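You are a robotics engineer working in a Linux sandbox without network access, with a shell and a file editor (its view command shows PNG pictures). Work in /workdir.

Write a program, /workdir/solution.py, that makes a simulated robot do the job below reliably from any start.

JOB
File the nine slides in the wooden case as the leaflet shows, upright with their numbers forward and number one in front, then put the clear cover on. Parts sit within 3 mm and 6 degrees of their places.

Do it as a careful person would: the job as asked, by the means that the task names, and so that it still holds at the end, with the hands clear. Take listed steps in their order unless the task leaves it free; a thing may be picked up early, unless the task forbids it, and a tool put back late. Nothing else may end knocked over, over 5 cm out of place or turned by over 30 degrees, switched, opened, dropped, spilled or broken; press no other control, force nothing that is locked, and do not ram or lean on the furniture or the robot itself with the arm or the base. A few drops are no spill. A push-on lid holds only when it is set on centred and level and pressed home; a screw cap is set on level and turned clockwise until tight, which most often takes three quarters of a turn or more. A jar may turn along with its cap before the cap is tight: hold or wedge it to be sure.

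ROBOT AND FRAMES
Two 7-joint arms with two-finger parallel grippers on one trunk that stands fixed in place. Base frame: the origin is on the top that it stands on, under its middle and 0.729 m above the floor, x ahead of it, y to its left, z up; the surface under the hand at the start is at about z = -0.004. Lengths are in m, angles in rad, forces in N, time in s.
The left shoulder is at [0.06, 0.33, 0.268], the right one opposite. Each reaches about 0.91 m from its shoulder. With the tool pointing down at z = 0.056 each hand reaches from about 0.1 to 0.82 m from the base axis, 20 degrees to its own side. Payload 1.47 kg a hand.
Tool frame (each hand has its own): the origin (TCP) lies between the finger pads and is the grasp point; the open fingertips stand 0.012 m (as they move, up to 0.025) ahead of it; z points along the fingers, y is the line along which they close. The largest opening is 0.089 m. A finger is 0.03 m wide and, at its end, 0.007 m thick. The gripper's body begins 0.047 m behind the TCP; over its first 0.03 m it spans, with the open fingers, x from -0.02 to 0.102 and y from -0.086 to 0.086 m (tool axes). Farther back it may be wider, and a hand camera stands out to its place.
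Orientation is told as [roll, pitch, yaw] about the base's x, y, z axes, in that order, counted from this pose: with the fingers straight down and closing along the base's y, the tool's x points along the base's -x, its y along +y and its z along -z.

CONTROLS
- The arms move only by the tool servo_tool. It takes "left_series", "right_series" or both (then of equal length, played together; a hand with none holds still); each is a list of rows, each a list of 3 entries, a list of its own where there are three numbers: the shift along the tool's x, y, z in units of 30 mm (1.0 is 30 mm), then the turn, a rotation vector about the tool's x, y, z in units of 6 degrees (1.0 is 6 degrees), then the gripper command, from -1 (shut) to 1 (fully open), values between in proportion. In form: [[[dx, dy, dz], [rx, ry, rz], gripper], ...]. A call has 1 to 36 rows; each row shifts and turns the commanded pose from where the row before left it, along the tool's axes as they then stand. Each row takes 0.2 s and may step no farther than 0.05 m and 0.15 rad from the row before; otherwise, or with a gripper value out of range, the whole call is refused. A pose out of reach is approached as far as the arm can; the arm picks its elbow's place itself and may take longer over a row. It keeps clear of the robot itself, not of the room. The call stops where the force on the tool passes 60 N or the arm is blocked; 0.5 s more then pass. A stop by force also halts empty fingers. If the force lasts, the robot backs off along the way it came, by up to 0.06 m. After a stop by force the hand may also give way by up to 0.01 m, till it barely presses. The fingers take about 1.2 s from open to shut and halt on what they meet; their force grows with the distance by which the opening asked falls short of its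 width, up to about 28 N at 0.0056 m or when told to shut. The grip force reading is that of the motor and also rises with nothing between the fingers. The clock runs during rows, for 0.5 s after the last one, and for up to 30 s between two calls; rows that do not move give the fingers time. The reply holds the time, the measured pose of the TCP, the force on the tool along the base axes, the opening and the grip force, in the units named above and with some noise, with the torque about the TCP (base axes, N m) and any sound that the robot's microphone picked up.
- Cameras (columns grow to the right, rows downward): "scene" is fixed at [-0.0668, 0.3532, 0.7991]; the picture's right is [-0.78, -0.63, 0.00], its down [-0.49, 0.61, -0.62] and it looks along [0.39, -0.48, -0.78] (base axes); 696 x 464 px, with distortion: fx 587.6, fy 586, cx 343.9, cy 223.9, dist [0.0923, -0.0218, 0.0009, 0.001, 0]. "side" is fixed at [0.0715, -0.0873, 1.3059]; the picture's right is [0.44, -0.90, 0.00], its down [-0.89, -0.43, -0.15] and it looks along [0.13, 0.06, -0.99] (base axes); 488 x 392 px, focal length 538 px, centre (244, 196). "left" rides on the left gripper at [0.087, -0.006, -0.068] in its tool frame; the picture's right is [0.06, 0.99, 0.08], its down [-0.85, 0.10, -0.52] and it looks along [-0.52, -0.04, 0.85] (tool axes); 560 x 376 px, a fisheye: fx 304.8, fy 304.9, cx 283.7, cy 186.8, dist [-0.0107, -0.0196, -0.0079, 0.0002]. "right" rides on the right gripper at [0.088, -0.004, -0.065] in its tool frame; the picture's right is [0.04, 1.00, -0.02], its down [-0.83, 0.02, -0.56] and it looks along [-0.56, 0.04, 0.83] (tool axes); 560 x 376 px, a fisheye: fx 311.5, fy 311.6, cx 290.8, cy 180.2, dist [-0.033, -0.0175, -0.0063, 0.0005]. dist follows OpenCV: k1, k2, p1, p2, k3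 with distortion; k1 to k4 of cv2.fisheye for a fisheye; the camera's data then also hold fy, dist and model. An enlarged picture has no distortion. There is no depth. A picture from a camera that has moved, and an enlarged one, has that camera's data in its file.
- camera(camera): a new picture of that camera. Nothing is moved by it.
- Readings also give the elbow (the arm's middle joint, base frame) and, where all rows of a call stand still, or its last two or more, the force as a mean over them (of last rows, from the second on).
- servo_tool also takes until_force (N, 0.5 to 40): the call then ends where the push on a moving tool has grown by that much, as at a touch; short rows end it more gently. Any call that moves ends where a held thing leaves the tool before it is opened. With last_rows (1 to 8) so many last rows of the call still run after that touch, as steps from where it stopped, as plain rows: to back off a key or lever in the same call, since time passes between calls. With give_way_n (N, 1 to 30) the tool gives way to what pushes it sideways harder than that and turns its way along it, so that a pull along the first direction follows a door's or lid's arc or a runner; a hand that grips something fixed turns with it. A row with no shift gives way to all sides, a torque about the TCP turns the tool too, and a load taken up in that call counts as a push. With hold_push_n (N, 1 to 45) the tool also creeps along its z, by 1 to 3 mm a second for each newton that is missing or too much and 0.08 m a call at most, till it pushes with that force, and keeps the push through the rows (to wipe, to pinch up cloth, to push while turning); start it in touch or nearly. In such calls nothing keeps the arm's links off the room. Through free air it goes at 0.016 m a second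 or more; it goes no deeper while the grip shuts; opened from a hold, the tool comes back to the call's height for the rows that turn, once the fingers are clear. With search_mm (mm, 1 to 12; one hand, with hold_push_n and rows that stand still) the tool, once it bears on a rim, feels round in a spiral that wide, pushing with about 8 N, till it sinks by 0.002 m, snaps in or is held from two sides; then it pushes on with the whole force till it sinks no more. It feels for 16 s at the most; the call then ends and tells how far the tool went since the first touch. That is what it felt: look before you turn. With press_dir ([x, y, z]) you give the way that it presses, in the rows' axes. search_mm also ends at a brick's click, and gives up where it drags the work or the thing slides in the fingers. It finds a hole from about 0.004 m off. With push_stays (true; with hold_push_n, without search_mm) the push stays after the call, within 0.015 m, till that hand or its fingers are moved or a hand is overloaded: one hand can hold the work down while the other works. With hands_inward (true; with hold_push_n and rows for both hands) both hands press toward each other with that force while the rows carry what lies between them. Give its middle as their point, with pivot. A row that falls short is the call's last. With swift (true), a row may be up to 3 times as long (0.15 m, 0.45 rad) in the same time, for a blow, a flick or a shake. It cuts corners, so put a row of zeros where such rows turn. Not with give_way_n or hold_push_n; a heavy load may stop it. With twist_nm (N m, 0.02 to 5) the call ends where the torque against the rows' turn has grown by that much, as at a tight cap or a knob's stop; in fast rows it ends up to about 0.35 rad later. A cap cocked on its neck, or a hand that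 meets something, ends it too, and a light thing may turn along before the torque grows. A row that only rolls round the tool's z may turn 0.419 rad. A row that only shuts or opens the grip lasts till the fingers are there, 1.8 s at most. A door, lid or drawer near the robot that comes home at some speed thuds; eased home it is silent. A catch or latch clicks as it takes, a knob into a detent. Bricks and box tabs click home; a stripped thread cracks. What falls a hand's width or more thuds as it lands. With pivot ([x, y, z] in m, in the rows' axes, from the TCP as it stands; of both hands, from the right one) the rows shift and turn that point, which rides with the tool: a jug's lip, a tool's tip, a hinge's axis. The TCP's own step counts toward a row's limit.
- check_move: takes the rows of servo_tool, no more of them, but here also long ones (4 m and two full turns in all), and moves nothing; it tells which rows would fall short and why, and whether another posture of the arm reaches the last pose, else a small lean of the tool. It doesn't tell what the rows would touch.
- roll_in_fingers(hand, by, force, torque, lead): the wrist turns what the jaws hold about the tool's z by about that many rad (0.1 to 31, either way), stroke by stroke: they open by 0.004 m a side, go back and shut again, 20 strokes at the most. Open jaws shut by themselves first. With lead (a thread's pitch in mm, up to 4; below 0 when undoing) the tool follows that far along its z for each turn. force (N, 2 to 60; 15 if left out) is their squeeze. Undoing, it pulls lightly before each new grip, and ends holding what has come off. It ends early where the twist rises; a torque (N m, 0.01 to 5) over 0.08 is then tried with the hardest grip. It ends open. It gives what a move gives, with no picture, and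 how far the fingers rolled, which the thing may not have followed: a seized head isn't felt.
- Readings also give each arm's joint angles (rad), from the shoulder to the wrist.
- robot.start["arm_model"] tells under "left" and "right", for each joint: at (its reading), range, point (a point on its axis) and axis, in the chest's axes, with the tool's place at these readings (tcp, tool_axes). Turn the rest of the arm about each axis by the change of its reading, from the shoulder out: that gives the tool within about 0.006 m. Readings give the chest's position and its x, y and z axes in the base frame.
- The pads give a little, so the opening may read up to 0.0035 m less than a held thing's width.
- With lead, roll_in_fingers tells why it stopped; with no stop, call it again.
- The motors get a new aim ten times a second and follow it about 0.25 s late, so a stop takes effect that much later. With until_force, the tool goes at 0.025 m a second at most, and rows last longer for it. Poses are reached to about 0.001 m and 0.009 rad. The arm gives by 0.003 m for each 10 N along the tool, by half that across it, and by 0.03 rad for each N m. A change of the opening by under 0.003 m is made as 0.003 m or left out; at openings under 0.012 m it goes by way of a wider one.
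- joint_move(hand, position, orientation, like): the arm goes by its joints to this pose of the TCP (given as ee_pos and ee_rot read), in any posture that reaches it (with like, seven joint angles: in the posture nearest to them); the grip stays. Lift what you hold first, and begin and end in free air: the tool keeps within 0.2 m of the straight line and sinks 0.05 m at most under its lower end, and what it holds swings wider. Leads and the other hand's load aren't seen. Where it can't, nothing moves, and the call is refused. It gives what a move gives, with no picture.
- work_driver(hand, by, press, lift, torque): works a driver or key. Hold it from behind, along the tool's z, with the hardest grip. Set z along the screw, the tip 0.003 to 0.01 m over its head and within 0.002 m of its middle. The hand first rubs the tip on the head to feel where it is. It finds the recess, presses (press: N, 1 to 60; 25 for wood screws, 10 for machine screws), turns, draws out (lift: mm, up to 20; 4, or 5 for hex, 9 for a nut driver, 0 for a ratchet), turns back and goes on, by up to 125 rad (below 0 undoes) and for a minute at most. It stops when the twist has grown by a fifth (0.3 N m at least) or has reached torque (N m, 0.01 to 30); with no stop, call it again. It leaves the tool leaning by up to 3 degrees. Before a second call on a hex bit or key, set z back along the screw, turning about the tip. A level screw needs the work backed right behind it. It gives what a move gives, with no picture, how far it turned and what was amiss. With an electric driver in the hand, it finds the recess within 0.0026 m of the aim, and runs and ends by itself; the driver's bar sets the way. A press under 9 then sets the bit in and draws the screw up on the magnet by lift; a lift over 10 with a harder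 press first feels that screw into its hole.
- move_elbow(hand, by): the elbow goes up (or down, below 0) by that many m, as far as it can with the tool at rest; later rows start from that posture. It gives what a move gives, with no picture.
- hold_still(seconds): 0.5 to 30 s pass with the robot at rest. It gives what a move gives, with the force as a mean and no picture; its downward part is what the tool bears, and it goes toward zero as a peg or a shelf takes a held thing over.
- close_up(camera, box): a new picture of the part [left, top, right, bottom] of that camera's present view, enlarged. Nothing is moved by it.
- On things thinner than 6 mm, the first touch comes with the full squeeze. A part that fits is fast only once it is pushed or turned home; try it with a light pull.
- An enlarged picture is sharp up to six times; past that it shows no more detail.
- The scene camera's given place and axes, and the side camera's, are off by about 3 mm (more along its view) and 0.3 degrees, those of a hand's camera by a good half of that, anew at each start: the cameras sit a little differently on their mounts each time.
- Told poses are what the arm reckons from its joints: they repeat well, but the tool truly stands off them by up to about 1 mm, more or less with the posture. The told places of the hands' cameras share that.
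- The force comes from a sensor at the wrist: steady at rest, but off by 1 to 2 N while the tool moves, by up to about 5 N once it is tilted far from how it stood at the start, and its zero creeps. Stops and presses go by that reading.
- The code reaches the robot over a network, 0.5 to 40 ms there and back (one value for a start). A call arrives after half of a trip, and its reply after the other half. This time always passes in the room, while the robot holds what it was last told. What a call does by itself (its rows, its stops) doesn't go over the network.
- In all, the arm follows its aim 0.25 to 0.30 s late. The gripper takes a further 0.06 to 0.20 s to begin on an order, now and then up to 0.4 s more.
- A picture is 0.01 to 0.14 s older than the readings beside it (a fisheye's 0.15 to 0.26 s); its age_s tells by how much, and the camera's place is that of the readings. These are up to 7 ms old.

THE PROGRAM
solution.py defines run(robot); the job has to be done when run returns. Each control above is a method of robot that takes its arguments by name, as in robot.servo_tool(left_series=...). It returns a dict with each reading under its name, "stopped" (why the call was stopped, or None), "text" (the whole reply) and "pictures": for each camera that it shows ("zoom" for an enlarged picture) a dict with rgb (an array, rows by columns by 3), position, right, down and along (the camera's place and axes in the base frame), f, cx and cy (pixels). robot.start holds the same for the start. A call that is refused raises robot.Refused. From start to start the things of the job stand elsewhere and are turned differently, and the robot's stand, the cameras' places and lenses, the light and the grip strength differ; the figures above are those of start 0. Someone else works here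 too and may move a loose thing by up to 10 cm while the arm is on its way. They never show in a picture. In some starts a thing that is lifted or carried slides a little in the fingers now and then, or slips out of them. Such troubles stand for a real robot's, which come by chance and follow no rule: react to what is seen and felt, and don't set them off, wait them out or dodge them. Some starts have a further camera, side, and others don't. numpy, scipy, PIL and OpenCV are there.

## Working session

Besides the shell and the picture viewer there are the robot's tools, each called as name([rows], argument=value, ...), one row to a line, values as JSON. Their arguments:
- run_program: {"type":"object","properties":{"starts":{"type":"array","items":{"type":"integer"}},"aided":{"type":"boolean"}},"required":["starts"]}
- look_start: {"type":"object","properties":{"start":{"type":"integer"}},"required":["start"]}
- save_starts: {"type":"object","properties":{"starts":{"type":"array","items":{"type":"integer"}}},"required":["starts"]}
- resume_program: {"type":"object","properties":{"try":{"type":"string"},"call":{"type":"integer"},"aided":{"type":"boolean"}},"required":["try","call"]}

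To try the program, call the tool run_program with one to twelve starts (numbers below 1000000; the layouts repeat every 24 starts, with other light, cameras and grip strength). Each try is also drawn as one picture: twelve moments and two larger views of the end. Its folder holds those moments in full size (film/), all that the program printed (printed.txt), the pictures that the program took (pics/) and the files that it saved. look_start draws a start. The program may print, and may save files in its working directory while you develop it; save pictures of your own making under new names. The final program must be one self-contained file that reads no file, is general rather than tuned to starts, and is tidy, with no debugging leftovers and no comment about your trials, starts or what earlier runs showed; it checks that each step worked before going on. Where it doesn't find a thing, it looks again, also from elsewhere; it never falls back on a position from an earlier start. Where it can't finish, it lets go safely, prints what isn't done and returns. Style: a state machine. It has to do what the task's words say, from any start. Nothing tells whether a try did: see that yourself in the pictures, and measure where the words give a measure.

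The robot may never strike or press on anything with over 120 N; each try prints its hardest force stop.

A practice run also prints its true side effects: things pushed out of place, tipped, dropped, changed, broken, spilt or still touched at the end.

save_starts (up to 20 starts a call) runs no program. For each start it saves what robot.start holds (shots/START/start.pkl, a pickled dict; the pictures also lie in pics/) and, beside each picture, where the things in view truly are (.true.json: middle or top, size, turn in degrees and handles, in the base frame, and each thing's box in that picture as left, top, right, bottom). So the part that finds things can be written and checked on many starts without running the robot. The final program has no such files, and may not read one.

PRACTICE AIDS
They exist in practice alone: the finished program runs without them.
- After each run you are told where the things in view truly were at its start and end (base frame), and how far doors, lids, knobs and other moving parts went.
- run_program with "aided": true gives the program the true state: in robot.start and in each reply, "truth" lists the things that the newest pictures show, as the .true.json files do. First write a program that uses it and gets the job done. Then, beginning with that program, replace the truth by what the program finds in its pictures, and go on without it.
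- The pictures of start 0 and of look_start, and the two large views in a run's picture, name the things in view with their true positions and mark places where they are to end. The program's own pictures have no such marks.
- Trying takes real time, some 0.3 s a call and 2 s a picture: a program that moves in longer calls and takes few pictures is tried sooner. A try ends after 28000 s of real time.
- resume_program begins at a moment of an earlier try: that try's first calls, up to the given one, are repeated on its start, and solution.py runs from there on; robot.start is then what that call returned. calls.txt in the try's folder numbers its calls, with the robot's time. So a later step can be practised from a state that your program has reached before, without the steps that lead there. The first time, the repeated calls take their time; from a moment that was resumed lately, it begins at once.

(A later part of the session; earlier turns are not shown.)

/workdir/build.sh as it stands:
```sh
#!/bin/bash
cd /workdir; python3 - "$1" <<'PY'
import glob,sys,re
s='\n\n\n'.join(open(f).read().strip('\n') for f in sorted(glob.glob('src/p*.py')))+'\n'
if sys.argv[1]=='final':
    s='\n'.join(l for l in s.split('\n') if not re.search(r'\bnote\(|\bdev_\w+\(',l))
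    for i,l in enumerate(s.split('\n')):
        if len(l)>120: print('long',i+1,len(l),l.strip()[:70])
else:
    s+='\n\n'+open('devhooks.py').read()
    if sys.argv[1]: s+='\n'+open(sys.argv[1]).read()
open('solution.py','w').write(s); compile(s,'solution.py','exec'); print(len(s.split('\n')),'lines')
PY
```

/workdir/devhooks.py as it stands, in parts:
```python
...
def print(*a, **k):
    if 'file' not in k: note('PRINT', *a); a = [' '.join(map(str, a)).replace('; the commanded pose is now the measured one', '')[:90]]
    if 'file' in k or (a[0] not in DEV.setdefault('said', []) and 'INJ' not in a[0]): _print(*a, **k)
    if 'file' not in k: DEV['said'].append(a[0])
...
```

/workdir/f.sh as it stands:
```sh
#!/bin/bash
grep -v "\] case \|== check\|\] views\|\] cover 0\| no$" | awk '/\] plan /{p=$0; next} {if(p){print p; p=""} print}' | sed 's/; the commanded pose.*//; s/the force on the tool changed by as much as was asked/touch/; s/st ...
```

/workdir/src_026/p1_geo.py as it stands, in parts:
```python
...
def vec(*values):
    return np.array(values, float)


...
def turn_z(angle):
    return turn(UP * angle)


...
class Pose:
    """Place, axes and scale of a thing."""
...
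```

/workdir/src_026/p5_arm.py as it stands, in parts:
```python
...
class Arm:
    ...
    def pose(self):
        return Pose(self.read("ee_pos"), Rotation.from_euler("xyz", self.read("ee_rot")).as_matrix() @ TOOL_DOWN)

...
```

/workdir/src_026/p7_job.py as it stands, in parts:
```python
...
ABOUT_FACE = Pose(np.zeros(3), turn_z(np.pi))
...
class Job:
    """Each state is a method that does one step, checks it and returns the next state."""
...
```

```bash
cd /workdir && cat src/p5_arm.py; sed -n 288,312p src/p7_job.py
```

```text
# ---------------------------------------------------------------- arms

class Trouble(Exception):
    """A step did not work."""


class Refusal(Trouble):
    """The robot would not do it."""


class Link:
    """The robot and its newest readings."""

    def __init__(self, robot):
        self.robot, self.readings, self.at_rest = robot, robot.start, True

    def call(self, control, **arguments):
        try:
            reply = getattr(self.robot, control)(**arguments)
        except self.robot.Refused as refusal:
            raise Refusal(f"{control} was refused: {refusal}")
        if "left_ee_pos" in reply:
            self.readings, self.at_rest = reply, control == "hold_still"
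        return reply

    def rest(self):
        """Pictures lag behind the readings, so the arms must have stood for a moment."""
        if not self.at_rest:
            self.call("hold_still", seconds=0.5)


class Arm:
    FULL_OPENING = 0.0888
    GIVE = 0.3 * MM       # along the tool, for each newton
    SIGHT = 0.34          # angle from the tool's z to the middle of the camera's free field
    POST_RADIUS = 0.08    # room that the hand leaves round the arms' bases and the mast between them

    def __init__(self, link, name, room):
        self.link, self.name = link, name
        self.side = 1 if name == "left" else -1
        start = link.robot.start
        self.model = {key: np.array(value, float) for key, value in start["arm_model"][name].items()}
        self.chest = Pose(start["chest position"], np.array(start["chest axes"], float).T)
        self.shoulder = self.chest.world(self.model["point"][0])
        self.opening, self.room = self.FULL_OPENING, room
        picture = link.call("camera", camera=name)["pictures"][name]
        self.lens = Lens(picture)
        self.mount = self.pose.inverse() @ camera_pose(picture)
        self.correction = Pose(np.zeros(3))
        self.home = Pose([0.44, 0.32 * self.side, 0.42], tool_axes(self.side * np.pi / 2))

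    def read(self, key):
        return np.array(self.link.readings[f"{self.name}_{key}"], float)

    @property
    def pose(self):
        return Pose(self.read("ee_pos"), Rotation.from_euler("xyz", self.read("ee_rot")).as_matrix() @ TOOL_DOWN)

    @property
    def joints(self):
        return self.read("joint angles")

    @property
    def width(self):
        return float(self.read("grip_width"))

    @property
    def force(self):
        return self.read("wrist_force")

    @property
    def parked(self):
        return np.linalg.norm(self.pose.p - self.home.p) < 0.03

    # kinematics

    def azimuth(self, point):
        return np.arctan2(point[1] - self.shoulder[1], point[0] - self.shoulder[0])

    def forward(self, joints):
        """The tool's pose, and a point and the axis of each joint."""
        frame, points, axes = self.chest, [], []
        for point, axis, change in zip(self.model["point"], self.model["axis"], joints - self.model["at"]):
            points.append(frame.world(point))
            axes.append(frame.R @ axis)
            R = turn(unit(axis) * change)
            frame = frame @ Pose(point - R @ point, R)
        return frame @ Pose(self.model["tcp"], self.model["tool_axes"].T), np.array(points), np.array(axes)

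    def lean(self, joints):
        """How far the elbow stands beside the upright plane through shoulder and wrist."""
        points = self.forward(joints)[1]
        return unit(np.cross(UP, points[4] - self.shoulder)) @ (points[3] - self.shoulder)

    def solve(self, goal, reserve=0.06):
        """Joint angles that reach the pose with the elbow high and some reserve in each joint, or None."""
        low, high = self.model["range"].T.copy()
        low[2:6], high[2:5] = (-1.26, 0.6, -1.56, 0.09), (1.26, high[3] + 0.03, 1.56)
        low, high = low + reserve, high - reserve
        azimuth = self.azimuth(goal.world([0, 0, -0.2]))
        twist = wrap(self.side * (yaw_of(goal) - azimuth) - np.pi)
        for q7 in (twist, -np.sign(twist) * 2.9):
            q = np.clip([-self.side * azimuth, -0.2, 0, 2.2, 0, 1.1, q7], low, high)
            for step in range(40):
                tool, points, axes = self.forward(q)
                beside = unit(np.cross(UP, points[4] - self.shoulder))
                pull = 0.3 if step < 20 else 0.0
                elbow = np.cross(axes, points[3] - points) @ beside * (np.arange(7) < 3)
                jacobian = np.vstack([np.cross(axes, tool.p - points).T, 0.3 * axes.T, pull * elbow])
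                error = np.r_[goal.p - tool.p, 0.3 * cv2.Rodrigues(goal.R @ tool.R.T)[0].ravel(),
                              -pull * beside @ (points[3] - self.shoulder)]
                if np.abs(error[:6]).max() < 1 * MM and abs(error[6]) < 3 * MM:
                    break
                free = np.ones(7)
                for _ in range(2):
                    part = jacobian * free
                    change = part.T @ np.linalg.solve(part @ part.T + 1e-4 * np.eye(7), error)
                    free = ~(((q <= low) & (change < 0)) | ((q >= high) & (change > 0)))
                q = np.clip(q + change * min(1, 0.5 / (np.abs(change).max() + 1e-9)), low, high)
            else:
                continue
            if abs(self.lean(q)) < 0.16:
                return q
        return None

    def posture(self, goal):
        for reserve in (0.06, -0.06):
            joints = self.solve(goal, reserve)
            if joints is not None:
                return joints
        raise Trouble(f"the {self.name} hand cannot reach {goal.p.round(3)}")

    def post_distance(self, points):
        posts = self.shoulder[:2] * [[1, 1], [1, -1], [0, 0]]
        low = points[points[:, 2] < self.shoulder[2]]
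        return np.linalg.norm(low[:, None, :2] - posts, axis=-1).min(initial=1) - self.POST_RADIUS

    def reaches(self, *goals, opening=FULL_OPENING, margin=0.0):
        return all(self.post_distance(goal.world(hand_points(opening))) > 0
                   and clearance(goal, opening, self.room) > margin and self.solve(goal) is not None for goal in goals)

    def passes(self, start, end):
        """Whether the straight way between the poses keeps off the room, or no nearer to it than its ends."""
        gaps = [clearance(start.toward(end, share), self.opening, self.room) for share in np.linspace(0, 1, 11)]
        return min(gaps) > min(0, gaps[0], gaps[-1]) - 3 * MM

    def can_turn_at(self, point):
        return min([self.post_distance(point[None]), *(box.distance(point) for box in self.room)]) > 0.13

    # motion

    def servo(self, steps, **options):
        """Plays steps given in the tool's own frame. Returns whether a touch that was asked for ended them."""
        grip = float(np.clip(2 * self.opening / self.FULL_OPENING - 1, -1, 1))
        rows = [[(step.p / 0.03).tolist(), (rotvec_of(step.R) / np.radians(6)).tolist(), grip] for step in steps]
        for first in range(0, len(rows), 36):
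            reply = self.link.call("servo_tool", **{f"{self.name}_series": rows[first:first + 36]}, **options)
            if reply["stopped"]:
                if "until_force" in options and "force" in reply["stopped"]:
                    return True
                raise Trouble(reply["stopped"])
        return False

    def glide(self, *goals, stride=0.035, **options):
        """Goes through the poses in straight lines."""
        steps, last = [], self.pose
        for goal in goals:
            start, spin = last, rotvec_of(goal.R @ last.R.T)
            count = int(max(np.linalg.norm(goal.p - start.p) / stride, np.linalg.norm(spin) / 0.14)) + 1
            for share in np.arange(1, count + 1) / count:
                pose = start.toward(goal, share)
                steps.append(last.inverse() @ pose)
                last = pose
        return self.servo(steps, **options)

    def arrive(self, goal, stride=0.035):
        """Goes to the pose and makes sure that it got there."""
        for _ in range(3):
            self.glide(goal, stride=stride)
            if self.pose.near(goal, 3 * MM, 0.025):
                return
        raise Trouble(f"the {self.name} hand fell short of {goal.p.round(3)}")

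    def move_to(self, point, stride=0.012):
        """Goes to the point without turning, which is more exact than a move that also turns."""
        self.glide(Pose(point, self.pose.R), stride=stride)

    def feel_to(self, point, force=5):
        """Goes toward the point until a touch holds it up. Returns how far short of the point it ends."""
        for stride in (4 * MM, *4 * [2 * MM]):
            before = self.pose
            if not self.glide(Pose(point, before.R), stride=stride, until_force=force) or self.pose.near(before, MM):
                break
        return np.linalg.norm(point - self.pose.p)

    def back_off(self, distance):
        self.move_to(self.pose.world([0, 0, -distance]))

    def set_opening(self, opening):
        self.opening = opening
        self.servo([Pose(np.zeros(3))] * 2)

    def swing(self, goal, joints):
        angles = Rotation.from_matrix(goal.R @ TOOL_DOWN).as_euler("xyz")
        reply = self.link.call("joint_move", hand=self.name, position=goal.p.tolist(),
                               orientation=angles.tolist(), like=joints.tolist())
        if reply["stopped"]:
            raise Trouble(reply["stopped"])

    def unwind(self, goal):
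        """Goes to the pose by the joints, by way of the parking place if the arm is too twisted for it."""
        try:
            self.swing(goal, self.posture(goal))
        except Refusal:
            self.park()
            self.swing(goal.shifted(0.1 * UP), self.posture(goal))

    def upright(self, point, twist):
        """The pose at the point with the fingers down and the last joint at about this angle."""
        return Pose(point, tool_axes(self.azimuth(point) + self.side * (np.clip(twist, -2.7, 2.7) + np.pi)))

    def travel(self, goal, height, middle):
        """Goes to the pose, no lower than height on the way. Long turns of the wrist are made
        by the joints and near the middle of the work, which keeps elbow and camera off the room."""
        joints = self.posture(goal)
        start, end = (pose.at_height(max(height, pose.p[2])) for pose in (self.pose, goal))
        long_turn = abs(joints[6] - self.joints[6]) > 1.7 or abs(self.lean(self.joints) - self.lean(joints)) > 0.1
        if long_turn or not self.passes(start, end):
            places = sorted(np.linspace(start.p, end.p, 9), key=lambda p: np.linalg.norm((p - middle)[:2]))
            for x, y, z in (*places, middle, middle + 0.3 * UP):
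                point = vec(min(x, middle[0] + 0.03), y, max(z, middle[2] + 0.14))
                before, after = self.upright(point, self.joints[6]), self.upright(point, joints[6])
                if self.can_turn_at(point) and self.passes(start, before) and self.passes(after, end) \
                        and self.reaches(after):
                    self.glide(start, before)
                    self.unwind(after)
                    start = after
                    break
        self.glide(start, end, goal)

    def park(self):
        if not self.parked:
            across = max(0, -self.side * self.pose.p[1] - 0.2)
            self.glide(self.pose.at_height(max(0.34, self.pose.p[2])).shifted([0, self.side * across, 0]), stride=0.045)
            self.swing(self.home, self.solve(self.home))

    # seeing

    def viewpoint(self, eye, target, yaw):
        """The tool pose of this yaw whose camera is at eye and sees target clear of the fingers."""
        way = turn_z(yaw).T @ (target - eye)
        R = tool_axes(yaw, self.SIGHT - np.arctan2(way[0], -way[2]))
        return Pose(eye - R @ self.mount.p, R)

    def look(self, points=None):
        """A picture from the hand's camera, enlarged to the points if any are given."""
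        self.link.rest()
        if points is None:
            picture = self.link.call("camera", camera=self.name)["pictures"][self.name]
        else:
            pixels = self.lens.pixels((self.pose @ self.mount @ self.correction).local(points))
            low = np.clip(pixels.min(0) - 6, 0, self.lens.size - 40)
            high = np.clip(pixels.max(0) + 6, low + 40, self.lens.size)
            box = [int(v) for v in (*low, *high)]
            picture = self.link.call("close_up", camera=self.name, box=box)["pictures"]["zoom"]
        return View(picture, self.correction, finger_boxes(self.pose, self.width, 2.5 * MM))


                    self.room += surroundings(self.board)
                    note('room', self.room[0].pose.p, self.room[1].pose.p)
                return True
        return False

    def measure_board(self, views):
        """Measures the board anew, and the case too if it shows to have moved."""
        guess = Pose(self.board.p, self.board.R, self.case.scale).at_height(self.level)
        fit = Fit(guess, board_outline, views, [0.007, 0.009, 0, 0, 0, 0.02, 0], [Box(self.case, *CASE_BOX)])
        note('board', fit.support, fit.weakest(0, 1), dev_board(guess), dev_board(fit.pose))
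        self.board = fit.pose if fit.shows(0.3, 0.25) else guess
        fit = Fit(self.case, case_outline(self.filed), views, [0.007, 0.007, 0, 0, 0, 0.03, 0])
        note('case too', fit.support, fit.weakest(0, 1), fit.seen, dev_case(self.case), dev_case(fit.pose))
        if fit.seen > 0.3 and fit.shows(0.55, 0.4) and not fit.pose.near(self.case, 2 * MM):
            self.case = fit.pose

    def look_at_thing(self):
        return self.arm.look(self.thing.corners(7 * MM))

    def glances(self, grip):
        """Views of the thing from one side of the grip and then from the other."""
        arm, standoff, poses = self.arm, self.standoff(grip), []
        twist, ahead = arm.posture(standoff)[6], standoff.R[:, 0]
        standoff = standoff.shifted(ahead * min(0, ahead @ (self.thing.pose.p - standoff.p) - 5 * MM))
        for side in (-1, 1):
```

```bash
cd /workdir && cat show.py; ls runs/027_start113/pics | grep png | tr '\n' ' ' | cut -c1-4500; cat devhooks.py
```

```text
exec(open('off.py').read())
ims=[]
for a in sys.argv[2:]:
    run,ns=a.split(':'); L={l['n']:l for l in load(run)}
    for n in ns.split(','): ims.append(view(L[int(n)]).bgr)
H=300; ims=[cv2.resize(i,(int(i.shape[1]*H/i.shape[0]),H),interpolation=cv2.INTER_AREA)[:,:420] for i in ims]
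ims=[np.pad(i,((0,0),(0,420-i.shape[1]),(0,0))) for i in ims]
while len(ims)%4: ims.append(ims[0]*0)
cv2.imwrite(sys.argv[1],np.vstack([np.hstack(ims[i:i+4]) for i in range(0,len(ims),4)]))
000_left.png 000_right.png 000_scene.png 000_side.png 001_left.png 002_right.png 010_left.png 011_zoom.png 015_zoom.png 019_zoom.png 025_zoom.png 029_zoom.png 035_zoom.png 039_zoom.png 045_zoom.png 051_zoom.png 058_zoom.png 061_zoom.png 068_zoom.png 072_zoom.png 078_zoom.png 082_zoom.png 088_zoom.png 094_zoom.png 1000_zoom.png 1003_zoom.png 1015_zoom.png 101_zoom.png 1020_zoom.png 1025_zoom.png 1030_zoom.png 1035_zoom.png 1040_zoom.png 104_zoom.png 1051_zoom.png 1056_zoom.png 1062_zoom.png 1067_zoom.png 1070_zoom.png 1073_zoom.png 1084_zoom.png 1089_zoom.png 108_zoom.png 1094_zoom.png 1099_zoom.png 1102_zoom.png 1105_zoom.png 111_zoom.png 1121_zoom.png 1126_zoom.png 1131_zoom.png 1136_zoom.png 1139_zoom.png 1142_zoom.png 1155_zoom.png 115_zoom.png 1161_zoom.png 1166_zoom.png 1171_zoom.png 1174_zoom.png 1177_zoom.png 1190_zoom.png 1195_zoom.png 1200_zoom.png 1205_zoom.png 1208_zoom.png 1216_zoom.png 1219_zoom.png 1222_zoom.png 128_zoom.png 139_zoom.png 145_zoom.png 148_zoom.png 152_zoom.png 155_zoom.png 158_zoom.png 161_zoom.png 165_zoom.png 175_zoom.png 185_zoom.png 188_zoom.png 191_zoom.png 194_zoom.png 207_zoom.png 212_zoom.png 218_zoom.png 221_zoom.png 225_zoom.png 228_zoom.png 231_zoom.png 234_zoom.png 238_zoom.png 241_zoom.png 244_zoom.png 250_zoom.png 253_zoom.png 259_zoom.png 262_zoom.png 267_zoom.png 271_zoom.png 274_zoom.png 279_zoom.png 283_zoom.png 286_zoom.png 298_zoom.png 301_zoom.png 316_zoom.png 317_zoom.png 327_zoom.png 332_zoom.png 335_zoom.png 338_zoom.png 355_zoom.png 358_zoom.png 361_zoom.png 377_zoom.png 382_zoom.png 387_zoom.png 393_zoom.png 396_zoom.png 399_zoom.png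 412_zoom.png 417_zoom.png 422_zoom.png 428_zoom.png 431_zoom.png 434_zoom.png 437_zoom.png 440_zoom.png 452_zoom.png 455_zoom.png 458_zoom.png 470_zoom.png 475_zoom.png 480_zoom.png 485_zoom.png 491_zoom.png 496_zoom.png 508_zoom.png 513_zoom.png 518_zoom.png 523_zoom.png 526_zoom.png 530_zoom.png 541_zoom.png 546_zoom.png 551_zoom.png 557_zoom.png 562_zoom.png 567_zoom.png 581_zoom.png 586_zoom.png 591_zoom.png 594_zoom.png 597_zoom.png 600_zoom.png 614_zoom.png 619_zoom.png 624_zoom.png 632_zoom.png 635_zoom.png 638_zoom.png 651_zoom.png 656_zoom.png 662_zoom.png 669_zoom.png 672_zoom.png 675_zoom.png 688_zoom.png 694_zoom.png 699_zoom.png 702_zoom.png 705_zoom.png 708_zoom.png 721_zoom.png 727_zoom.png 732_zoom.png 737_zoom.png 740_zoom.png 743_zoom.png 757_zoom.png 762_zoom.png 767_zoom.png 770_zoom.png 773_zoom.png 778_zoom.png 783_zoom.png 798_zoom.png 816_zoom.png 832_zoom.png 848_zoom.png 862_zoom.png 882_zoom.png 887_zoom.png 892_zoom.png 897_zoom.png 900_zoom.png 903_zoom.png 917_zoom.png 923_zoom.png 928_zoom.png 933_zoom.png 936_zoom.png 939_zoom.png 951_zoom.png 956_zoom.png 961_zoom.png 967_zoom.png 970_zoom.png 973_zoom.png 984_zoom.png 989_zoom.png 994_zoom.png 997_zoom.png 

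# ======== development hooks ========
import pickle as _pickle, time as _time, io as _io
np.set_printoptions(suppress=True, linewidth=220, precision=2)
DEV = {'log': [], 'tag': '', 'truth': {}, 'text': [], 'n': 0, 'arms': {}}
def note(*a):
    s = _io.StringIO(); print(*[round(x, 3) if isinstance(x, float) else [round(y, 2) for y in x] if isinstance(x, list) and x and isinstance(x[0], float) else x for x in a], file=s); DEV['text'].append('[%d] ' % DEV['n'] + s.getvalue())
_call = Link.call
def _logged_call(self, control, **kw):
    DEV['n'] += 1
    try:
        r = _call(self, control, **kw)
    except Trouble as e:
        note('REFUSED', e); raise
    for t in r.get('truth') or []: DEV['truth'][t['name']] = dict(t, n=DEV['n'])
    if r.get('stopped'): note('   stopped:', control, r['stopped'])
    for line in r['text'].split('\n'):
        if any(w in line.lower() for w in ('sound', 'heard', 'thud', 'click', 'short', 'slid')): note('   text:', line)
    if control in ('camera', 'close_up'):
        h = kw['camera']; pic = r['pictures']['zoom' if control == 'close_up' else h]
        rec = {k: v for k, v in pic.items() if k != 'rgb'}
        rec['jpg'] = cv2.imencode('.jpg', pic['rgb'][..., ::-1], [cv2.IMWRITE_JPEG_QUALITY, 98, cv2.IMWRITE_JPEG_SAMPLING_FACTOR, cv2.IMWRITE_JPEG_SAMPLING_FACTOR_444])[1]
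        arm = DEV['arms'].get(h)
        DEV['log'].append(dict(n=DEV['n'], tag=DEV['tag'], hand=h, pic=rec, truth=dict(DEV['truth']),
                               corr=(arm.correction.p, arm.correction.R) if arm else None,
                               read={k: v for k, v in self.readings.items() if k.startswith(('left_', 'right_', 'clock'))}))
    return r
Link.call = _logged_call
_arm_init = Arm.__init__
def _init(self, link, name, room):
    _arm_init(self, link, name, room); DEV['arms'][name] = self
Arm.__init__ = _init
def dev_start(robot):
    DEV.update(said=[], log=[], tag='', truth={t['name']: dict(t, n=0) for t in robot.start.get('truth') or []}, text=[], n=0, arms={})
def dev_save():
    _pickle.dump(DEV['log'], open('log.pkl', 'wb')); open('notes.txt', 'w').write(''.join(DEV['text']))
NAMES = 'red yellow blue white green orange black pink teal'.split()
def _fmt(p, yaw): return '(%.1f %.1f %.1f | %.1f)' % (*(np.array(p) * 1e3), np.degrees(yaw))
def true_case_pose(T):
    t = T['wooden slide case']; s = max(t['size'][:2]) / 0.198
    return Pose([*t['centre'][:2], (t['foot_top_z'][0] + t['centre'][2] - 0.018 * s + t['foot_top_z'][1] - 0.036 * s) / 3], turn_z(np.radians(t['yaw'] + 90)), s)
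def dev_case(pose):
    if 'wooden slide case' not in DEV['truth']: return _fmt(pose.p, pose.yaw)
    c = true_case_pose(DEV['truth']); return 'err' + _fmt(pose.p - c.p, wrap(pose.yaw - c.yaw)) + ' s %.4f/%.4f' % (pose.scale, c.scale)
def dev_slide(pose):
    T = {n: t for n, t in DEV['truth'].items() if n.endswith('lecture slide')}
    if not T: return _fmt(pose.p, pose.yaw)
    n = min(T, key=lambda n: np.linalg.norm(T[n]['centre'] - pose.p)); t = T[n]
    return n.split()[0] + _fmt(pose.p - t['centre'], wrap(pose.yaw - np.radians(t['yaw'] + 90))) + (' tilt %.0f/%s' % (np.degrees(np.arccos(pose.R[2, 2])), t['tilt']) if t['tilt'] > 1 or pose.R[2, 2] < 0.9996 else '')
def dev_cover(pose):
    t = DEV['truth'].get('clear slide cover')
    if not t: return _fmt(pose.p, pose.yaw)
    return 'err' + _fmt(pose.world([0, 0, -0.0161]) - t['centre'], wrap(2 * (pose.yaw - np.radians(t['yaw'] + 90))) / 2) + ' tilt %.1f/%s' % (np.degrees(np.arccos(min(1, pose.R[2, 2]))), t['tilt'])
def dev_board(pose):
    t = DEV['truth'].get('slide sorting board')
    if not t: return _fmt(pose.p, pose.yaw)
    return 'err' + _fmt(pose.world([0, 0, 0.003]) - t['centre'], wrap(pose.yaw - np.radians(t['yaw'] + 90)))
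def dev_held(job, tag):
    a = job.arm; pose = job.grip.thing(a.pose, job.case.scale)
    note('held', tag, 'w %.4f' % a.width, (dev_cover if job.thing is job.cover else dev_slide)(pose))
DEV_LIMIT = 1100
_print = print
def print(*a, **k):
    if 'file' not in k: note('PRINT', *a); a = [' '.join(map(str, a)).replace('; the commanded pose is now the measured one', '')[:90]]
    if 'file' in k or (a[0] not in DEV.setdefault('said', []) and 'INJ' not in a[0]): _print(*a, **k)
    if 'file' not in k: DEV['said'].append(a[0])
def _wrap_state(name):
    f = getattr(Job, name)
    def g(self, *a, **k):
        DEV['tag'] = name; note('== %s  t=%.0f' % (name, self.link.readings['clock']), self.arm.name, *a)
        if DEV['n'] > DEV_LIMIT and name != 'finish': raise RuntimeError('too many calls')
        return f(self, *a, **k)
    g.__name__ = name; setattr(Job, name, g)
for _n in ('find_case', 'calibrate', 'survey', 'read_slide', 'take_slide', 'hand_over', 'insert_slide', 'check_slide', 'take_cover', 'put_cover', 'check_cover', 'put_back', 'recover', 'finish'): _wrap_state(_n)
def run(robot):
    import traceback
    dev_start(robot); job = None
    try:
        job = Job(robot); job.run()
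    except Exception as e:
        note(traceback.format_exc()); print('EXC', repr(e)[:200])
        try:
            DEV['tag'] = 'after'; job.link.call('hold_still', seconds=1.0); job.arm.look(); job.link.call('camera', camera='scene')
            for n, t in DEV['truth'].items():
                if 'slide' in n and t['tilt'] > 4: note(t)
        except Exception as e: note(e)
    finally:
        dev_save(); print('filed', job and job.filed, 'covered', job and job.covered, 'calls', DEV['n'])
```

```bash
cd /workdir && cat > pm.py <<'E'
import sys,cv2,numpy as np,glob
run=sys.argv[2]; ims=[]
for n in sys.argv[3].split(','):
    f=glob.glob(f'{run}/pics/{int(n):03d}_*.png')[0]; i=cv2.imread(f)
    s=min(300/i.shape[0],400/i.shape[1]); i=cv2.resize(i,None,fx=s,fy=s,interpolation=cv2.INTER_AREA)
    i=np.pad(i,((0,300-i.shape[0]),(0,400-i.shape[1]),(0,0))); cv2.putText(i,n,(4,18),0,0.6,(0,255,255),2); ims.append(i)
while len(ims)%4: ims.append(ims[0]*0)
cv2.imwrite(sys.argv[1],np.vstack([np.hstack(ims[i:i+4]) for i in range(0,len(ims),4)]))
E
python3 pm.py v/a.png runs/027_start113 355,361,377,387,399,417,434,452,458,475,513,530,546,586,600,638
```

```text
(no output)
```

View /workdir/v/a.png

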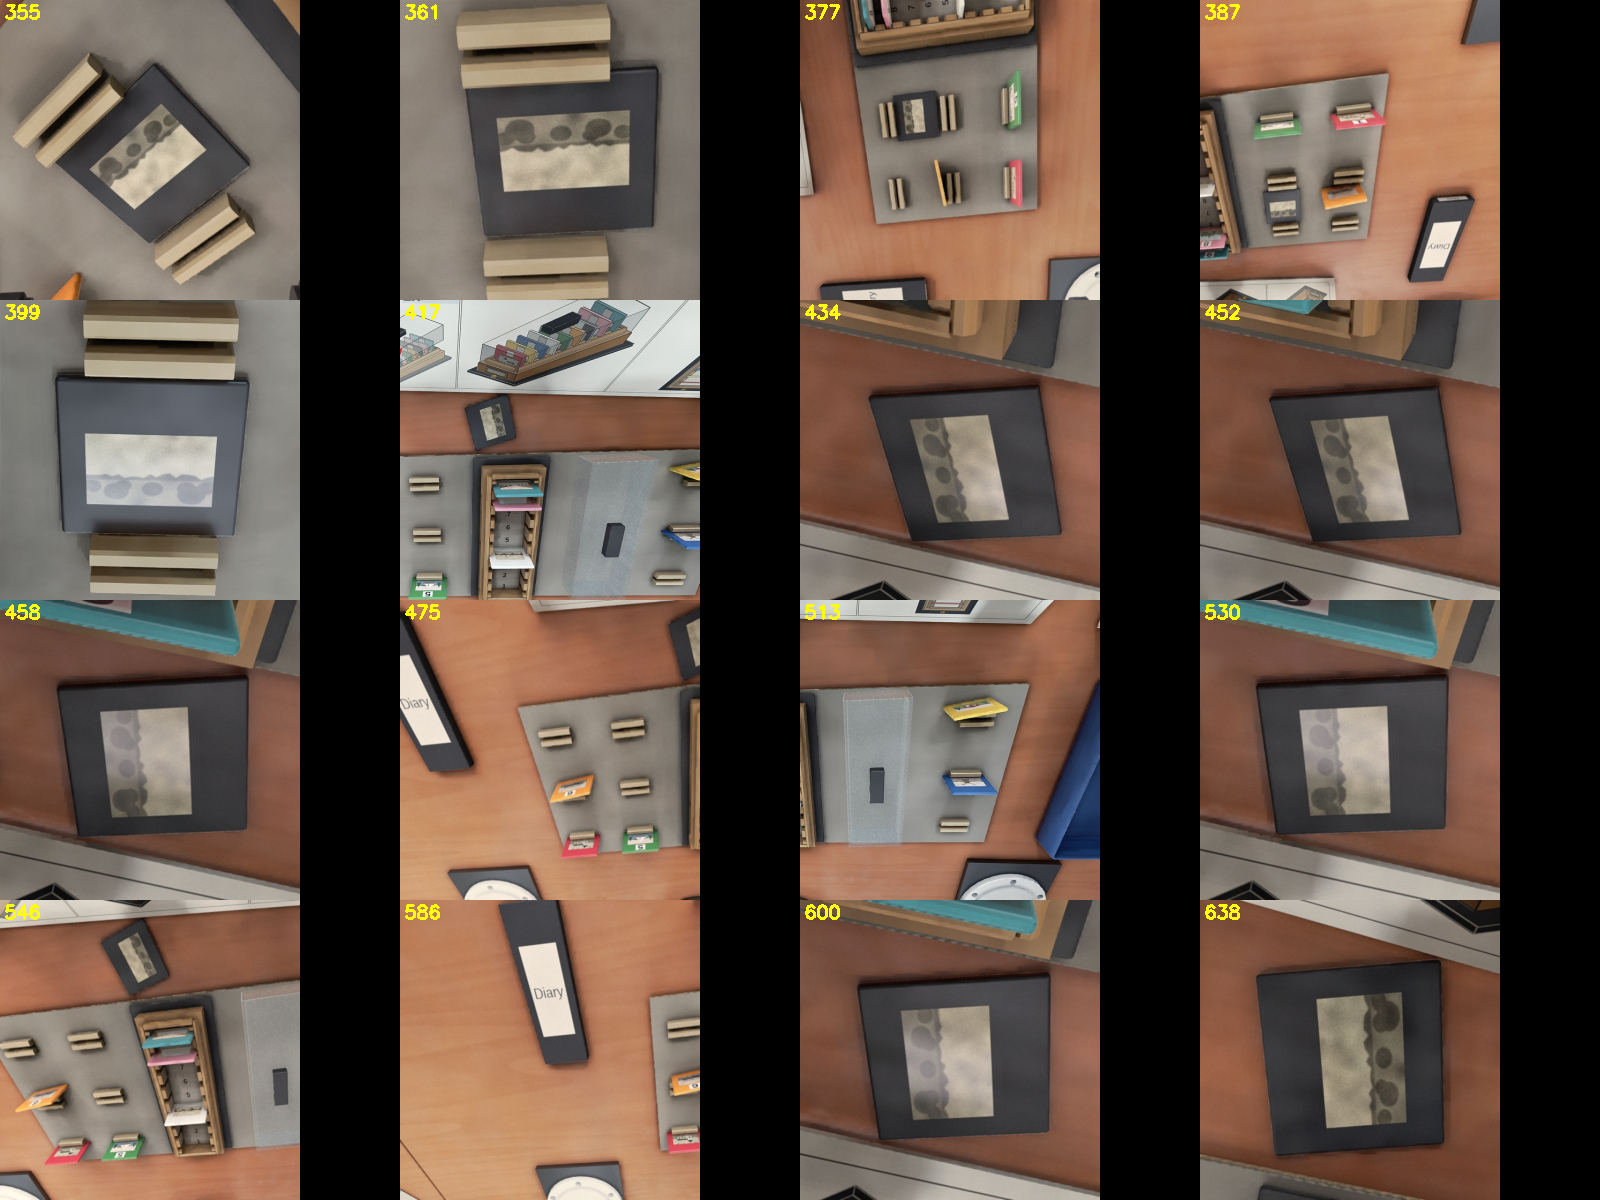

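```bash
cd /workdir && python3 - <<'E'
import glob,os
z=sorted(int(os.path.basename(f).split('_')[0]) for f in glob.glob('runs/027_start113/pics/*_zoom.png'))
c=[l.split() for l in open('runs/027_start113/calls.txt')]
cu=[x for x in c if x[-1]=='close_up']
print(len(z),len(cu))
print([(a,b[0]) for a,b in zip(z,cu) if 225<a<480])
E
sed -n 372,385p runs/027_start113/calls.txt | tr '\n' ';'; echo; sed -n 404,440p runs/027_start113/calls.txt | tr '\n' ';'; cat inject2.py; cat n.sh; cat src/p1_geo.py | sed -n 1,131p
```

```text
207 207
[(228, '194'), (231, '197'), (234, '200'), (238, '203'), (241, '206'), (244, '209'), (250, '214'), (253, '217'), (259, '222'), (262, '225'), (267, '230'), (271, '233'), (274, '236'), (279, '241'), (283, '244'), (286, '247'), (298, '258'), (301, '261'), (316, '275'), (317, '276'), (327, '285'), (332, '290'), (335, '293'), (338, '296'), (355, '311'), (358, '314'), (361, '317'), (377, '332'), (382, '337'), (387, '342'), (393, '347'), (396, '350'), (399, '353'), (412, '365'), (417, '370'), (422, '375'), (428, '380'), (431, '383'), (434, '386'), (437, '389'), (440, '392'), (452, '403'), (455, '406'), (458, '409'), (470, '420'), (475, '425')]
372 567.3 s joint_move;373 568.6 s servo_tool;374 569.7 s hold_still;375 569.7 s close_up;376 578.4 s servo_tool;377 580.2 s joint_move;378 585.5 s servo_tool;379 586.5 s hold_still;380 586.5 s close_up;381 589.7 s servo_tool;382 590.7 s hold_still;383 590.7 s close_up;384 596.2 s servo_tool;385 597.2 s hold_still;
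404 623.9 s servo_tool;405 624.9 s hold_still;406 624.9 s close_up;407 626.9 s servo_tool;408 627.9 s hold_still;409 627.9 s close_up;410 629.1 s servo_tool;411 629.8 s servo_tool;412 634.4 s servo_tool;413 635.5 s servo_tool;414 636.4 s servo_tool;415 637.6 s servo_tool;416 638.6 s hold_still;417 640.4 s servo_tool;418 643.9 s servo_tool;419 644.9 s hold_still;420 645.0 s close_up;421 647.2 s servo_tool;422 650.7 s joint_move;423 652.1 s servo_tool;424 653.1 s hold_still;425 653.1 s close_up;426 654.5 s servo_tool;427 658.2 s joint_move;428 659.8 s servo_tool;429 660.8 s hold_still;430 660.8 s close_up;431 669.3 s servo_tool;432 671.2 s joint_move;433 676.6 s servo_tool;434 677.6 s hold_still;435 677.6 s close_up;436 680.0 s servo_tool;437 686.5 s joint_move;438 688.2 s servo_tool;439 689.2 s hold_still;440 689.3 s close_up;# ======== practice only: lets go on the way to the case ========
DEV_LIMIT = 1900
INJ = {'slide': 0.3, 'cover': 0.5}
_go = Job.go
def _dropping_go(self, goal):
    if self.grip and DEV['tag'] in ('insert_slide', 'put_cover'):
        if not hasattr(self, '_rng'):
            self._rng, self._done = np.random.default_rng(int(abs(self.case.p[0]) * 1e7)), set()
        key = 'cover' if self.thing is self.cover else self.thing.number
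        if key not in self._done:
            self._done.add(key)
            if self._rng.random() < INJ['cover' if key == 'cover' else 'slide']:
                arm, f = self.arm, self._rng.uniform(0.1, 1)
                start = arm.pose; end = Pose(start.p + f * (goal.p - start.p), start.R)
                n = int(np.linalg.norm(end.p - start.p) / 0.035) + 2
                step = start.inverse() @ start.toward(end, 1 / n)
                g = lambda o: float(2 * o / arm.FULL_OPENING - 1)
                rows = [[(step.p / 0.03).tolist(), [0, 0, 0], g(0 if i < n - 1 else self.grip.width + 0.004)] for i in range(n)]
                self.link.call('servo_tool', **{arm.name + '_series': rows + [[[0, 0, 0], [0, 0, 0], g(self.grip.width + 0.004)]] * 3})
                arm.set_opening(0)
                raise Trouble('INJ %s %.1f' % (key, f))
    return _go(self, goal)
Job.go = _dropping_go

_rise = Job.rise
def _dropping_rise(self, extra=0.0):
    if self.grip and DEV['tag'] == 'take_slide':
        if not hasattr(self, '_rng'):
            self._rng, self._done = np.random.default_rng(int(abs(self.case.p[0]) * 1e7)), set()
        key = ('lift', self.thing.number)
        if key not in self._done:
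            self._done.add(key)
            if self._rng.random() < 0.5:
                self._done.add(self.thing.number)
                arm, h = self.arm, self._rng.uniform(0.015, 0.05)
                arm.move_to(arm.pose.p + h * UP); arm.set_opening(self.grip.width + 0.004); arm.back_off(0.02); arm.set_opening(0)
                raise Trouble('INJ lift %s %.0f' % (key[1], h * 1e3))
    return _rise(self, extra)
Job.rise = _dropping_rise
#!/bin/bash
# n.sh RUN FROM TO
awk -v a=$2 -v b=$3 '{n=substr($1,2)+0} n>=a && n<=b' runs/*$1/notes.txt | grep -v "\] breaks\|== recover\|== insert" | ./f.sh
"""Files nine lecture slides in their case, in the leaflet's order, and puts the cover on."""
import contextlib
import copy
import functools
import itertools

import cv2
import numpy as np
from scipy import ndimage
from scipy.optimize import least_squares
from scipy.spatial.transform import Rotation

MM = 1e-3
UP = np.array([0.0, 0.0, 1.0])
TOOL_DOWN = np.diag([-1.0, 1.0, -1.0])


# ---------------------------------------------------------------- geometry

def vec(*values):
    return np.array(values, float)


def unit(v):
    return v / (np.linalg.norm(v, axis=-1, keepdims=True) + 1e-12)


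def wrap(angle):
    return (angle + np.pi) % (2 * np.pi) - np.pi


def turn(rotvec):
    return cv2.Rodrigues(np.asarray(rotvec, float))[0]


def turn_z(angle):
    return turn(UP * angle)


def rotvec_of(matrix):
    return Rotation.from_matrix(matrix).as_rotvec()


def grid(first, second, third):
    return np.stack(np.meshgrid(first, second, third, indexing="ij"), -1).squeeze()


def corners(low, high, margin=0.0):
    return grid(*zip(np.subtract(low, margin), np.add(high, margin))).reshape(-1, 3)


class Pose:
    """Place, axes and scale of a thing."""

    def __init__(self, p, R=np.eye(3), scale=1.0):
        self.p, self.R, self.scale = np.array(p, float), np.array(R, float), scale

    def world(self, points):
        return np.asarray(points, float) @ self.R.T * self.scale + self.p

    def local(self, points):
        return (np.asarray(points, float) - self.p) @ self.R / self.scale

    def __matmul__(self, other):
        return Pose(self.world(other.p), self.R @ other.R, self.scale * other.scale)

    def inverse(self):
        return Pose(self.local(np.zeros(3)), self.R.T, 1 / self.scale)

    def shifted(self, shift):
        return Pose(self.p + shift, self.R, self.scale)

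    def at_height(self, z):
        return self.shifted(UP * (z - self.p[2]))

    def turned(self, rotvec):
        return Pose(self.p, self.R @ turn(rotvec), self.scale)

    def toward(self, other, share):
        return Pose(self.p + share * (other.p - self.p), turn(share * rotvec_of(other.R @ self.R.T)) @ self.R)

    def rigid(self):
        return Pose(self.p, self.R)

    def near(self, other, distance, angle=np.inf):
        return np.linalg.norm(self.p - other.p) < distance and np.linalg.norm(rotvec_of(self.R.T @ other.R)) < angle

    def nudged(self, step):
        """The pose after a shift, a turn (both in its own axes) and a change of scale."""
        return Pose(self.p + self.R @ step[:3], self.R @ turn(step[3:6]), self.scale * (1 + step[6]))

    @property
    def yaw(self):
        return np.arctan2(self.R[1, 0], self.R[0, 0])


def tool_axes(yaw, pitch=0.0):
    return turn_z(yaw) @ turn([0, pitch, 0]) @ TOOL_DOWN


def lean_of(tool):
    return np.arccos(np.clip(-tool.R[2, 2], -1, 1))


def yaw_of(tool):
    """The tool's turn about the vertical once its lean is taken out."""
    level = turn(-unit(np.cross(-UP, tool.R[:, 2])) * lean_of(tool)) @ tool.R @ TOOL_DOWN
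    return np.arctan2(level[1, 0], level[0, 0])


class Box:
    def __init__(self, pose, low, high):
        self.pose, self.low, self.high = pose, np.array(low, float), np.array(high, float)

    def hides(self, points, eye):
        start = self.pose.local(points)
        way = self.pose.local(eye) - start + 1e-12
        a, b = (self.low - start) / way, (self.high - start) / way
        enter, leave = np.minimum(a, b).max(-1), np.maximum(a, b).min(-1)
        return (enter < leave) & (leave > 0) & (enter < 1)

    def points(self, spacing):
        lines = [np.linspace(a, b, 2 + int((b - a) / spacing)) for a, b in zip(self.low, self.high)]
        return self.pose.world(grid(*lines).reshape(-1, 3))

    def distance(self, points):
        q = self.pose.local(points)
        out = np.maximum(self.low - q, q - self.high)
        return (np.linalg.norm(np.maximum(out, 0), axis=-1) + np.minimum(out.max(-1), 0)) * self.pose.scale
```

```bash
cd /workdir && sed -n 1,135p src/p4_things.py | cut -c1-160
```

```text
# ---------------------------------------------------------------- the things of the job
# Sizes are nominal; the common scale of the set is measured on the case.
# Board: origin in the middle of its top. Case: origin under the middle. Their x runs from front to back.
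# Cover: origin at the foot of its knob.
# Slide: origin in the middle, z up, the number on the face toward -x.

NUMBERS, BLANK = range(1, 10), 0
PITCH, FLOOR, SHOULDER, RIM = 18 * MM, 11.4 * MM, 26 * MM, 35.3 * MM
BOARD = vec(-102.5, -250, -5) * MM, vec(102.5, 250, 0) * MM
HOLDERS = [(vec(x - 8.5, y - 18, 0) * MM, vec(x + 8.5, y + 18, 11) * MM)
           for x in (-70, 0, 70) for y in (-201, 131, 214)]
CASE_BOX = vec(-99, -46, 0) * MM, vec(99, 46, 35.3) * MM
PLINTH = vec(-97.9, -45.4, 0) * MM, vec(97.9, 45.4, 6) * MM
CASE_BODY = vec(-90.7, -35.7, 6) * MM, vec(90.7, 35.7, 26) * MM
CASE_WALLS = [(vec(-86, 20.8, 0) * MM, vec(86, 31, 35.3) * MM), (vec(81.4, -31, 0) * MM, vec(86, 31, 35.3) * MM)]
RIB = vec(-6, 20.8, 0) * MM, vec(6, 31, 32) * MM
NAME_PLATE = vec(-92, -21, 5) * MM, vec(-90, 21, 27) * MM
PAPER = vec(81, 20) * MM
SLIDE = vec(1.5, 25, 25) * MM
LEANING = vec(2.4, 26, 25) * MM
SLOT_PLAY = 0.5 * MM, 1 * MM, 3 * MM, 0.03, 0.04, 0.02, 0
WINDOW = vec(0, -17.5, -14.5) * MM, vec(0, 17.5, 8.5) * MM
LABEL_HEIGHT, LABEL_TYPE_SIZE = 16.3 * MM, 1.54
COVER_BODY = vec(-89, -34, -43) * MM, vec(89, 34, 0) * MM
COVER_BOX = vec(-89, -34, -43) * MM, vec(89, 34, 10.8) * MM
KNOB = vec(-20, -8, -0.5) * MM, vec(20, 8, 10.8) * MM

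# The digits 1 to 9 as printed on the case's floor: 28 rows of 24 dots, 0.25 mm each.
DOT = 0.25 * MM
GLYPHS = [np.unpackbits(np.frombuffer(bytes.fromhex(text), np.uint8)).reshape(28, 24).astype(np.float32) for text in (
    "00000000fc0003fc0007fc000ffc001f7c001c7c00107c00007c00007c00007c00007c00007c00007c00"
    "007c00007c00007c00007c00007c00007c00007c0000fe001ffff01ffff01ffff01fffe0000000000000",
    "00000001ff0007ff8007ffc00fefe01f83e01f03e00e01e00003e00003e00007e00007c0000fc0003f80"
    "007f0000fe0001f80003f00007e0000fc0000f80001f80001ffff01ffff01ffff01fffe0000000000000",
    "00000000ff0003ffc007ffe00fffe00f83e00f01f00f01f00001f00001e00003e0003fc0007f00007f00"
    "007fc00007e00001f00001f00001f01f01f01f81f00fc3f00fffe007ffe003ff80007e00000000000000",
    "000000001f80001f80003f80003f80007f8000ff8000f78001e78003c78003c7800787800f07800f0780"
    "1e07801c07803c07c07ffff07ffff87ffff87ffff8000fc0000780000780000780000780000000000000",
    "0000000fffe00fffe00fffe00fffc00f80000f00000f00000f00000f00000fff801fffc01fffe01fcfe0"
    "0f03f00001f00001f00001f00001f00001f01f01f01f83e00fffe00fffc007ff8001fe00000000000000",
    "000000007f0001ff8003ffc003ffe007c3e00781c00f80000f80000f00000f0e001f3f801fffc01fffe0"
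    "1fc3f01f81f01f01f00f00f00f00f00f81f00f81f007c3f007ffe003ffc001ff80007f00000000000000",
    "0000000000003fffe03fffe03fffe01fffe00003e00003c00007c0000f80000f00001f00001e00003e00"
    "007c00007c0000f80000f80000f80001f00001f00001f00003f00003e00003e00003e00003e000000000",
    "00000000000000fe0003ff8007ffc007e7e00f83f00f81f00f81f00f81f00f81f00783e007e7c003ff80"
    "01ff8007ffc00fc3e00f81f01f01f01f00f01f00f01f01f00f81f00fc3f007ffe003ffc000ff00000000",
    "000000000000007e0003ff8007ffc00fffc00fc7e00f83e01f81f01f01f01f01f01f01f01f81f00f83f0"
    "0fe7f007fff003fff001f9f00001f00001f00001e00f03e00f83e00fffc007ff8003ff0001fe00000000",
)]


def slot_x(number):
    return (number - 5) * PITCH


def slot_pose(case, number):
    return case @ Pose([slot_x(number), 0, FLOOR + SLIDE[2]])


def case_walls(case):
    return [Box(case.turned(UP * side), *wall) for side in (0, np.pi) for wall in CASE_WALLS]


def case_ribs(case):
    """The cores of the ribs between the slots."""
    return [Box(case.turned(UP * side) @ Pose([slot_x(number + 0.5), 0, 0]), *RIB)
            for side in (0, np.pi) for number in range(10)]


def slide_box(pose, margin=0.0):
    return Box(pose, -SLIDE - margin, SLIDE + margin)


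def ground_box(level):
    return Box(Pose(UP * level), [-2, -2, -2], [2, 2, 0])


def surroundings(board):
    """Generous bounds of the leaflet, which leans away behind the board, and of the stack of trays beside it."""
    back, side, _ = BOARD[1] * board.scale
    leaflet = board.rigid() @ Pose([back + 0.02, 0, 0], turn([0, 0.6, 0]))
    trays = board.rigid() @ Pose([back + 0.045, 0.015 - side, 0])
    return [Box(leaflet, [0, -0.3, -0.05], [0.3, 0.23, 0.32]), Box(trays, [0, -0.4, -0.05], [0.3, 0, 0.28])]


def floor_digit_outline(number):
    ink = cv2.GaussianBlur(cv2.resize(np.pad(GLYPHS[number - 1], 2), None, fx=4, fy=4), (0, 0), 2.5)
    contours, _ = cv2.findContours((ink > 0.45).astype(np.uint8), cv2.RETR_LIST, cv2.CHAIN_APPROX_NONE)
    column, row = np.vstack(contours)[::18, 0].T
    by_row, by_column = np.gradient(ink)
    flat = np.zeros(len(row))
    outward = unit(np.c_[by_row[row, column], by_column[row, column], flat])
    points = np.c_[slot_x(number) - 5.4 * MM + (63.5 - row) * DOT / 4, (55.5 - column) * DOT / 4, flat + FLOOR]
    return np.c_[points, np.cross(UP, outward), outward, flat + DARK]


def floor_outline():
    rows = [floor_digit_outline(number) for number in NUMBERS]
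    for side in (-1, 1):
        x, y = side * PAPER
        rows.append(edge(vec(-0.96 * x, y, FLOOR), vec(0.96 * x, y, FLOOR), vec(0, -side, 0), DARK, 3 * MM))
        rows.append(edge(vec(x, -0.9 * y, FLOOR), vec(x, 0.9 * y, FLOOR), vec(-side, 0, 0), WOOD, 3 * MM))
    return np.vstack(rows)


FLOOR_OUTLINE = floor_outline()


def case_blocks(case, filed):
    return case_walls(case) + [slide_box(slot_pose(case, number), 0.5 * MM) for number in filed]


def case_outline(filed):
    """Plinth, wooden body, and as much of the printed floor as lies outside the filed slides' shade."""
    origin, floor = Pose(np.zeros(3)), FLOOR_OUTLINE
    blocks = case_blocks(origin, filed)
    for number in filed:
        floor = floor[np.abs(floor[:, 0] - slot_x(number)) > 0.7 * PITCH]

    def outline(eye):
        plinth = box_outline(*PLINTH, eye, DARK, 4 * MM)
        plinth = plinth[~Box(origin, *CASE_BODY).hides(plinth[:, :3], eye)]
        body = box_outline(*CASE_BODY, eye, WOOD, 3 * MM)
        body = body[Box(origin, *NAME_PLATE).distance(body[:, :3]) > 0]
        rows = np.vstack([plinth, body, floor])
        return rows[~np.any([block.hides(rows[:, :3], eye) for block in blocks], axis=0)]
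    return outline


def board_outline(eye):
    return np.vstack([box_outline(*box, eye, ANY, 4 * MM) for box in (BOARD, *HOLDERS)])


def slide_rim(eye):
    return box_outline(-SLIDE, SLIDE, eye, ANY, 1.5 * MM, radius=1.15 * MM)
```

```bash
cd /workdir && cat > res113.py <<'E'
DEV_LIMIT = 260
_jinit = Job.__init__
def _res_init(self, robot):
    _jinit(self, robot)
    self.case, self.filed = Pose([0.263, -0.014, -0.003], turn_z(0.02), 0.96), [9, 8, 4]
Job.__init__ = _res_init
_choose = Job.choose
def _res_choose(self):
    if len(self.levels) == 2 and not hasattr(self, '_once'):
        self._once = True; self.lost_at = vec(0.33, 0.03, self.level)
        known = {1: (.191, .167), 2: (.351, -.213), 3: (.27, -.227), 5: (.193, .086), 6: (.273, .16)}
        for s in self.slides:
            s.number = min(known, key=lambda n: np.linalg.norm(s.pose.p[:2] - known[n])); s.examined = True
            if (s.pose.R[0, 0] > 0) != (s.number < 5): s.pose = s.pose @ ABOUT_FACE
    return _choose(self)
_res_choose.__name__ = 'choose'
Job.choose = _res_choose
E
./build.sh res113.py; sed -n 354,366p runs/027_start113/calls.txt | tr '\n' ';'; grep -n "def clearance" -B45 -A12 src/p*.py | cut -d- -f3- | cut -c1-150
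```

```text
1939 lines
354 533.5 s servo_tool;355 534.2 s servo_tool;356 538.8 s servo_tool;357 539.5 s servo_tool;358 541.5 s servo_tool;359 543.2 s servo_tool;360 546.7 s servo_tool;361 547.7 s hold_still;362 548.5 s servo_tool;363 551.7 s servo_tool;364 552.7 s hold_still;365 552.7 s close_up;366 554.7 s servo_tool;# ---------------------------------------------------------------- pictures

def fingertip(opening):
    """How far the fingertips stand ahead of the TCP at this opening."""
    return np.sqrt(0.055 ** 2 - (opening / 2 - 0.009) ** 2) - 0.030


def finger_boxes(tool, opening, margin=0.0):
    """Pad, bracket and links of both fingers."""
    tip, half = fingertip(opening), opening / 2
    parts = [(vec(-0.015, half, tip - 0.04), vec(0.015, half + 0.007, tip)),
             (vec(-0.01, half, tip - 0.04), vec(0.01, half + 0.014, tip - 0.0065)),
             (vec(-0.016, half, -0.05), vec(0.016, half + 0.018, tip - 0.035)),
             (vec(-0.016, half, -0.07), vec(0.016, half + 0.045, tip - 0.046))]
    return [Box(tool.turned(UP * side), low - margin, high + margin) for low, high in parts for side in (0, np.pi)]


def hand_boxes(tool, opening):
    """Fingers, body and camera."""
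    return finger_boxes(tool, opening) + [Box(tool, [-0.04, -0.055, -0.27], [0.04, 0.055, -0.055]),
                                          Box(tool, [0, -0.035, -0.12], [0.105, 0.035, -0.045])]


@functools.cache
def hand_points(opening):
    boxes = hand_boxes(Pose(np.zeros(3)), opening)
    return np.vstack([box.points(3 * MM if index < 4 else 12 * MM) for index, box in enumerate(boxes)])


src/p2_view.py:30:def clearance(tool, opening, obstacles):
    points = tool.world(hand_points(opening))
    return min((box.distance(points).min() for box in obstacles), default=1.0)


class Lens:
    def __init__(self, picture):
        self.focal = vec(picture["f"], picture.get("fy", picture["f"]))
        self.centre = vec(picture["cx"], picture["cy"]) - 0.5
        self.size = np.array(picture["rgb"].shape[1::-1])
        self.model, self.dist = picture.get("model"), picture.get("dist")

    def pixels(self, q):
```

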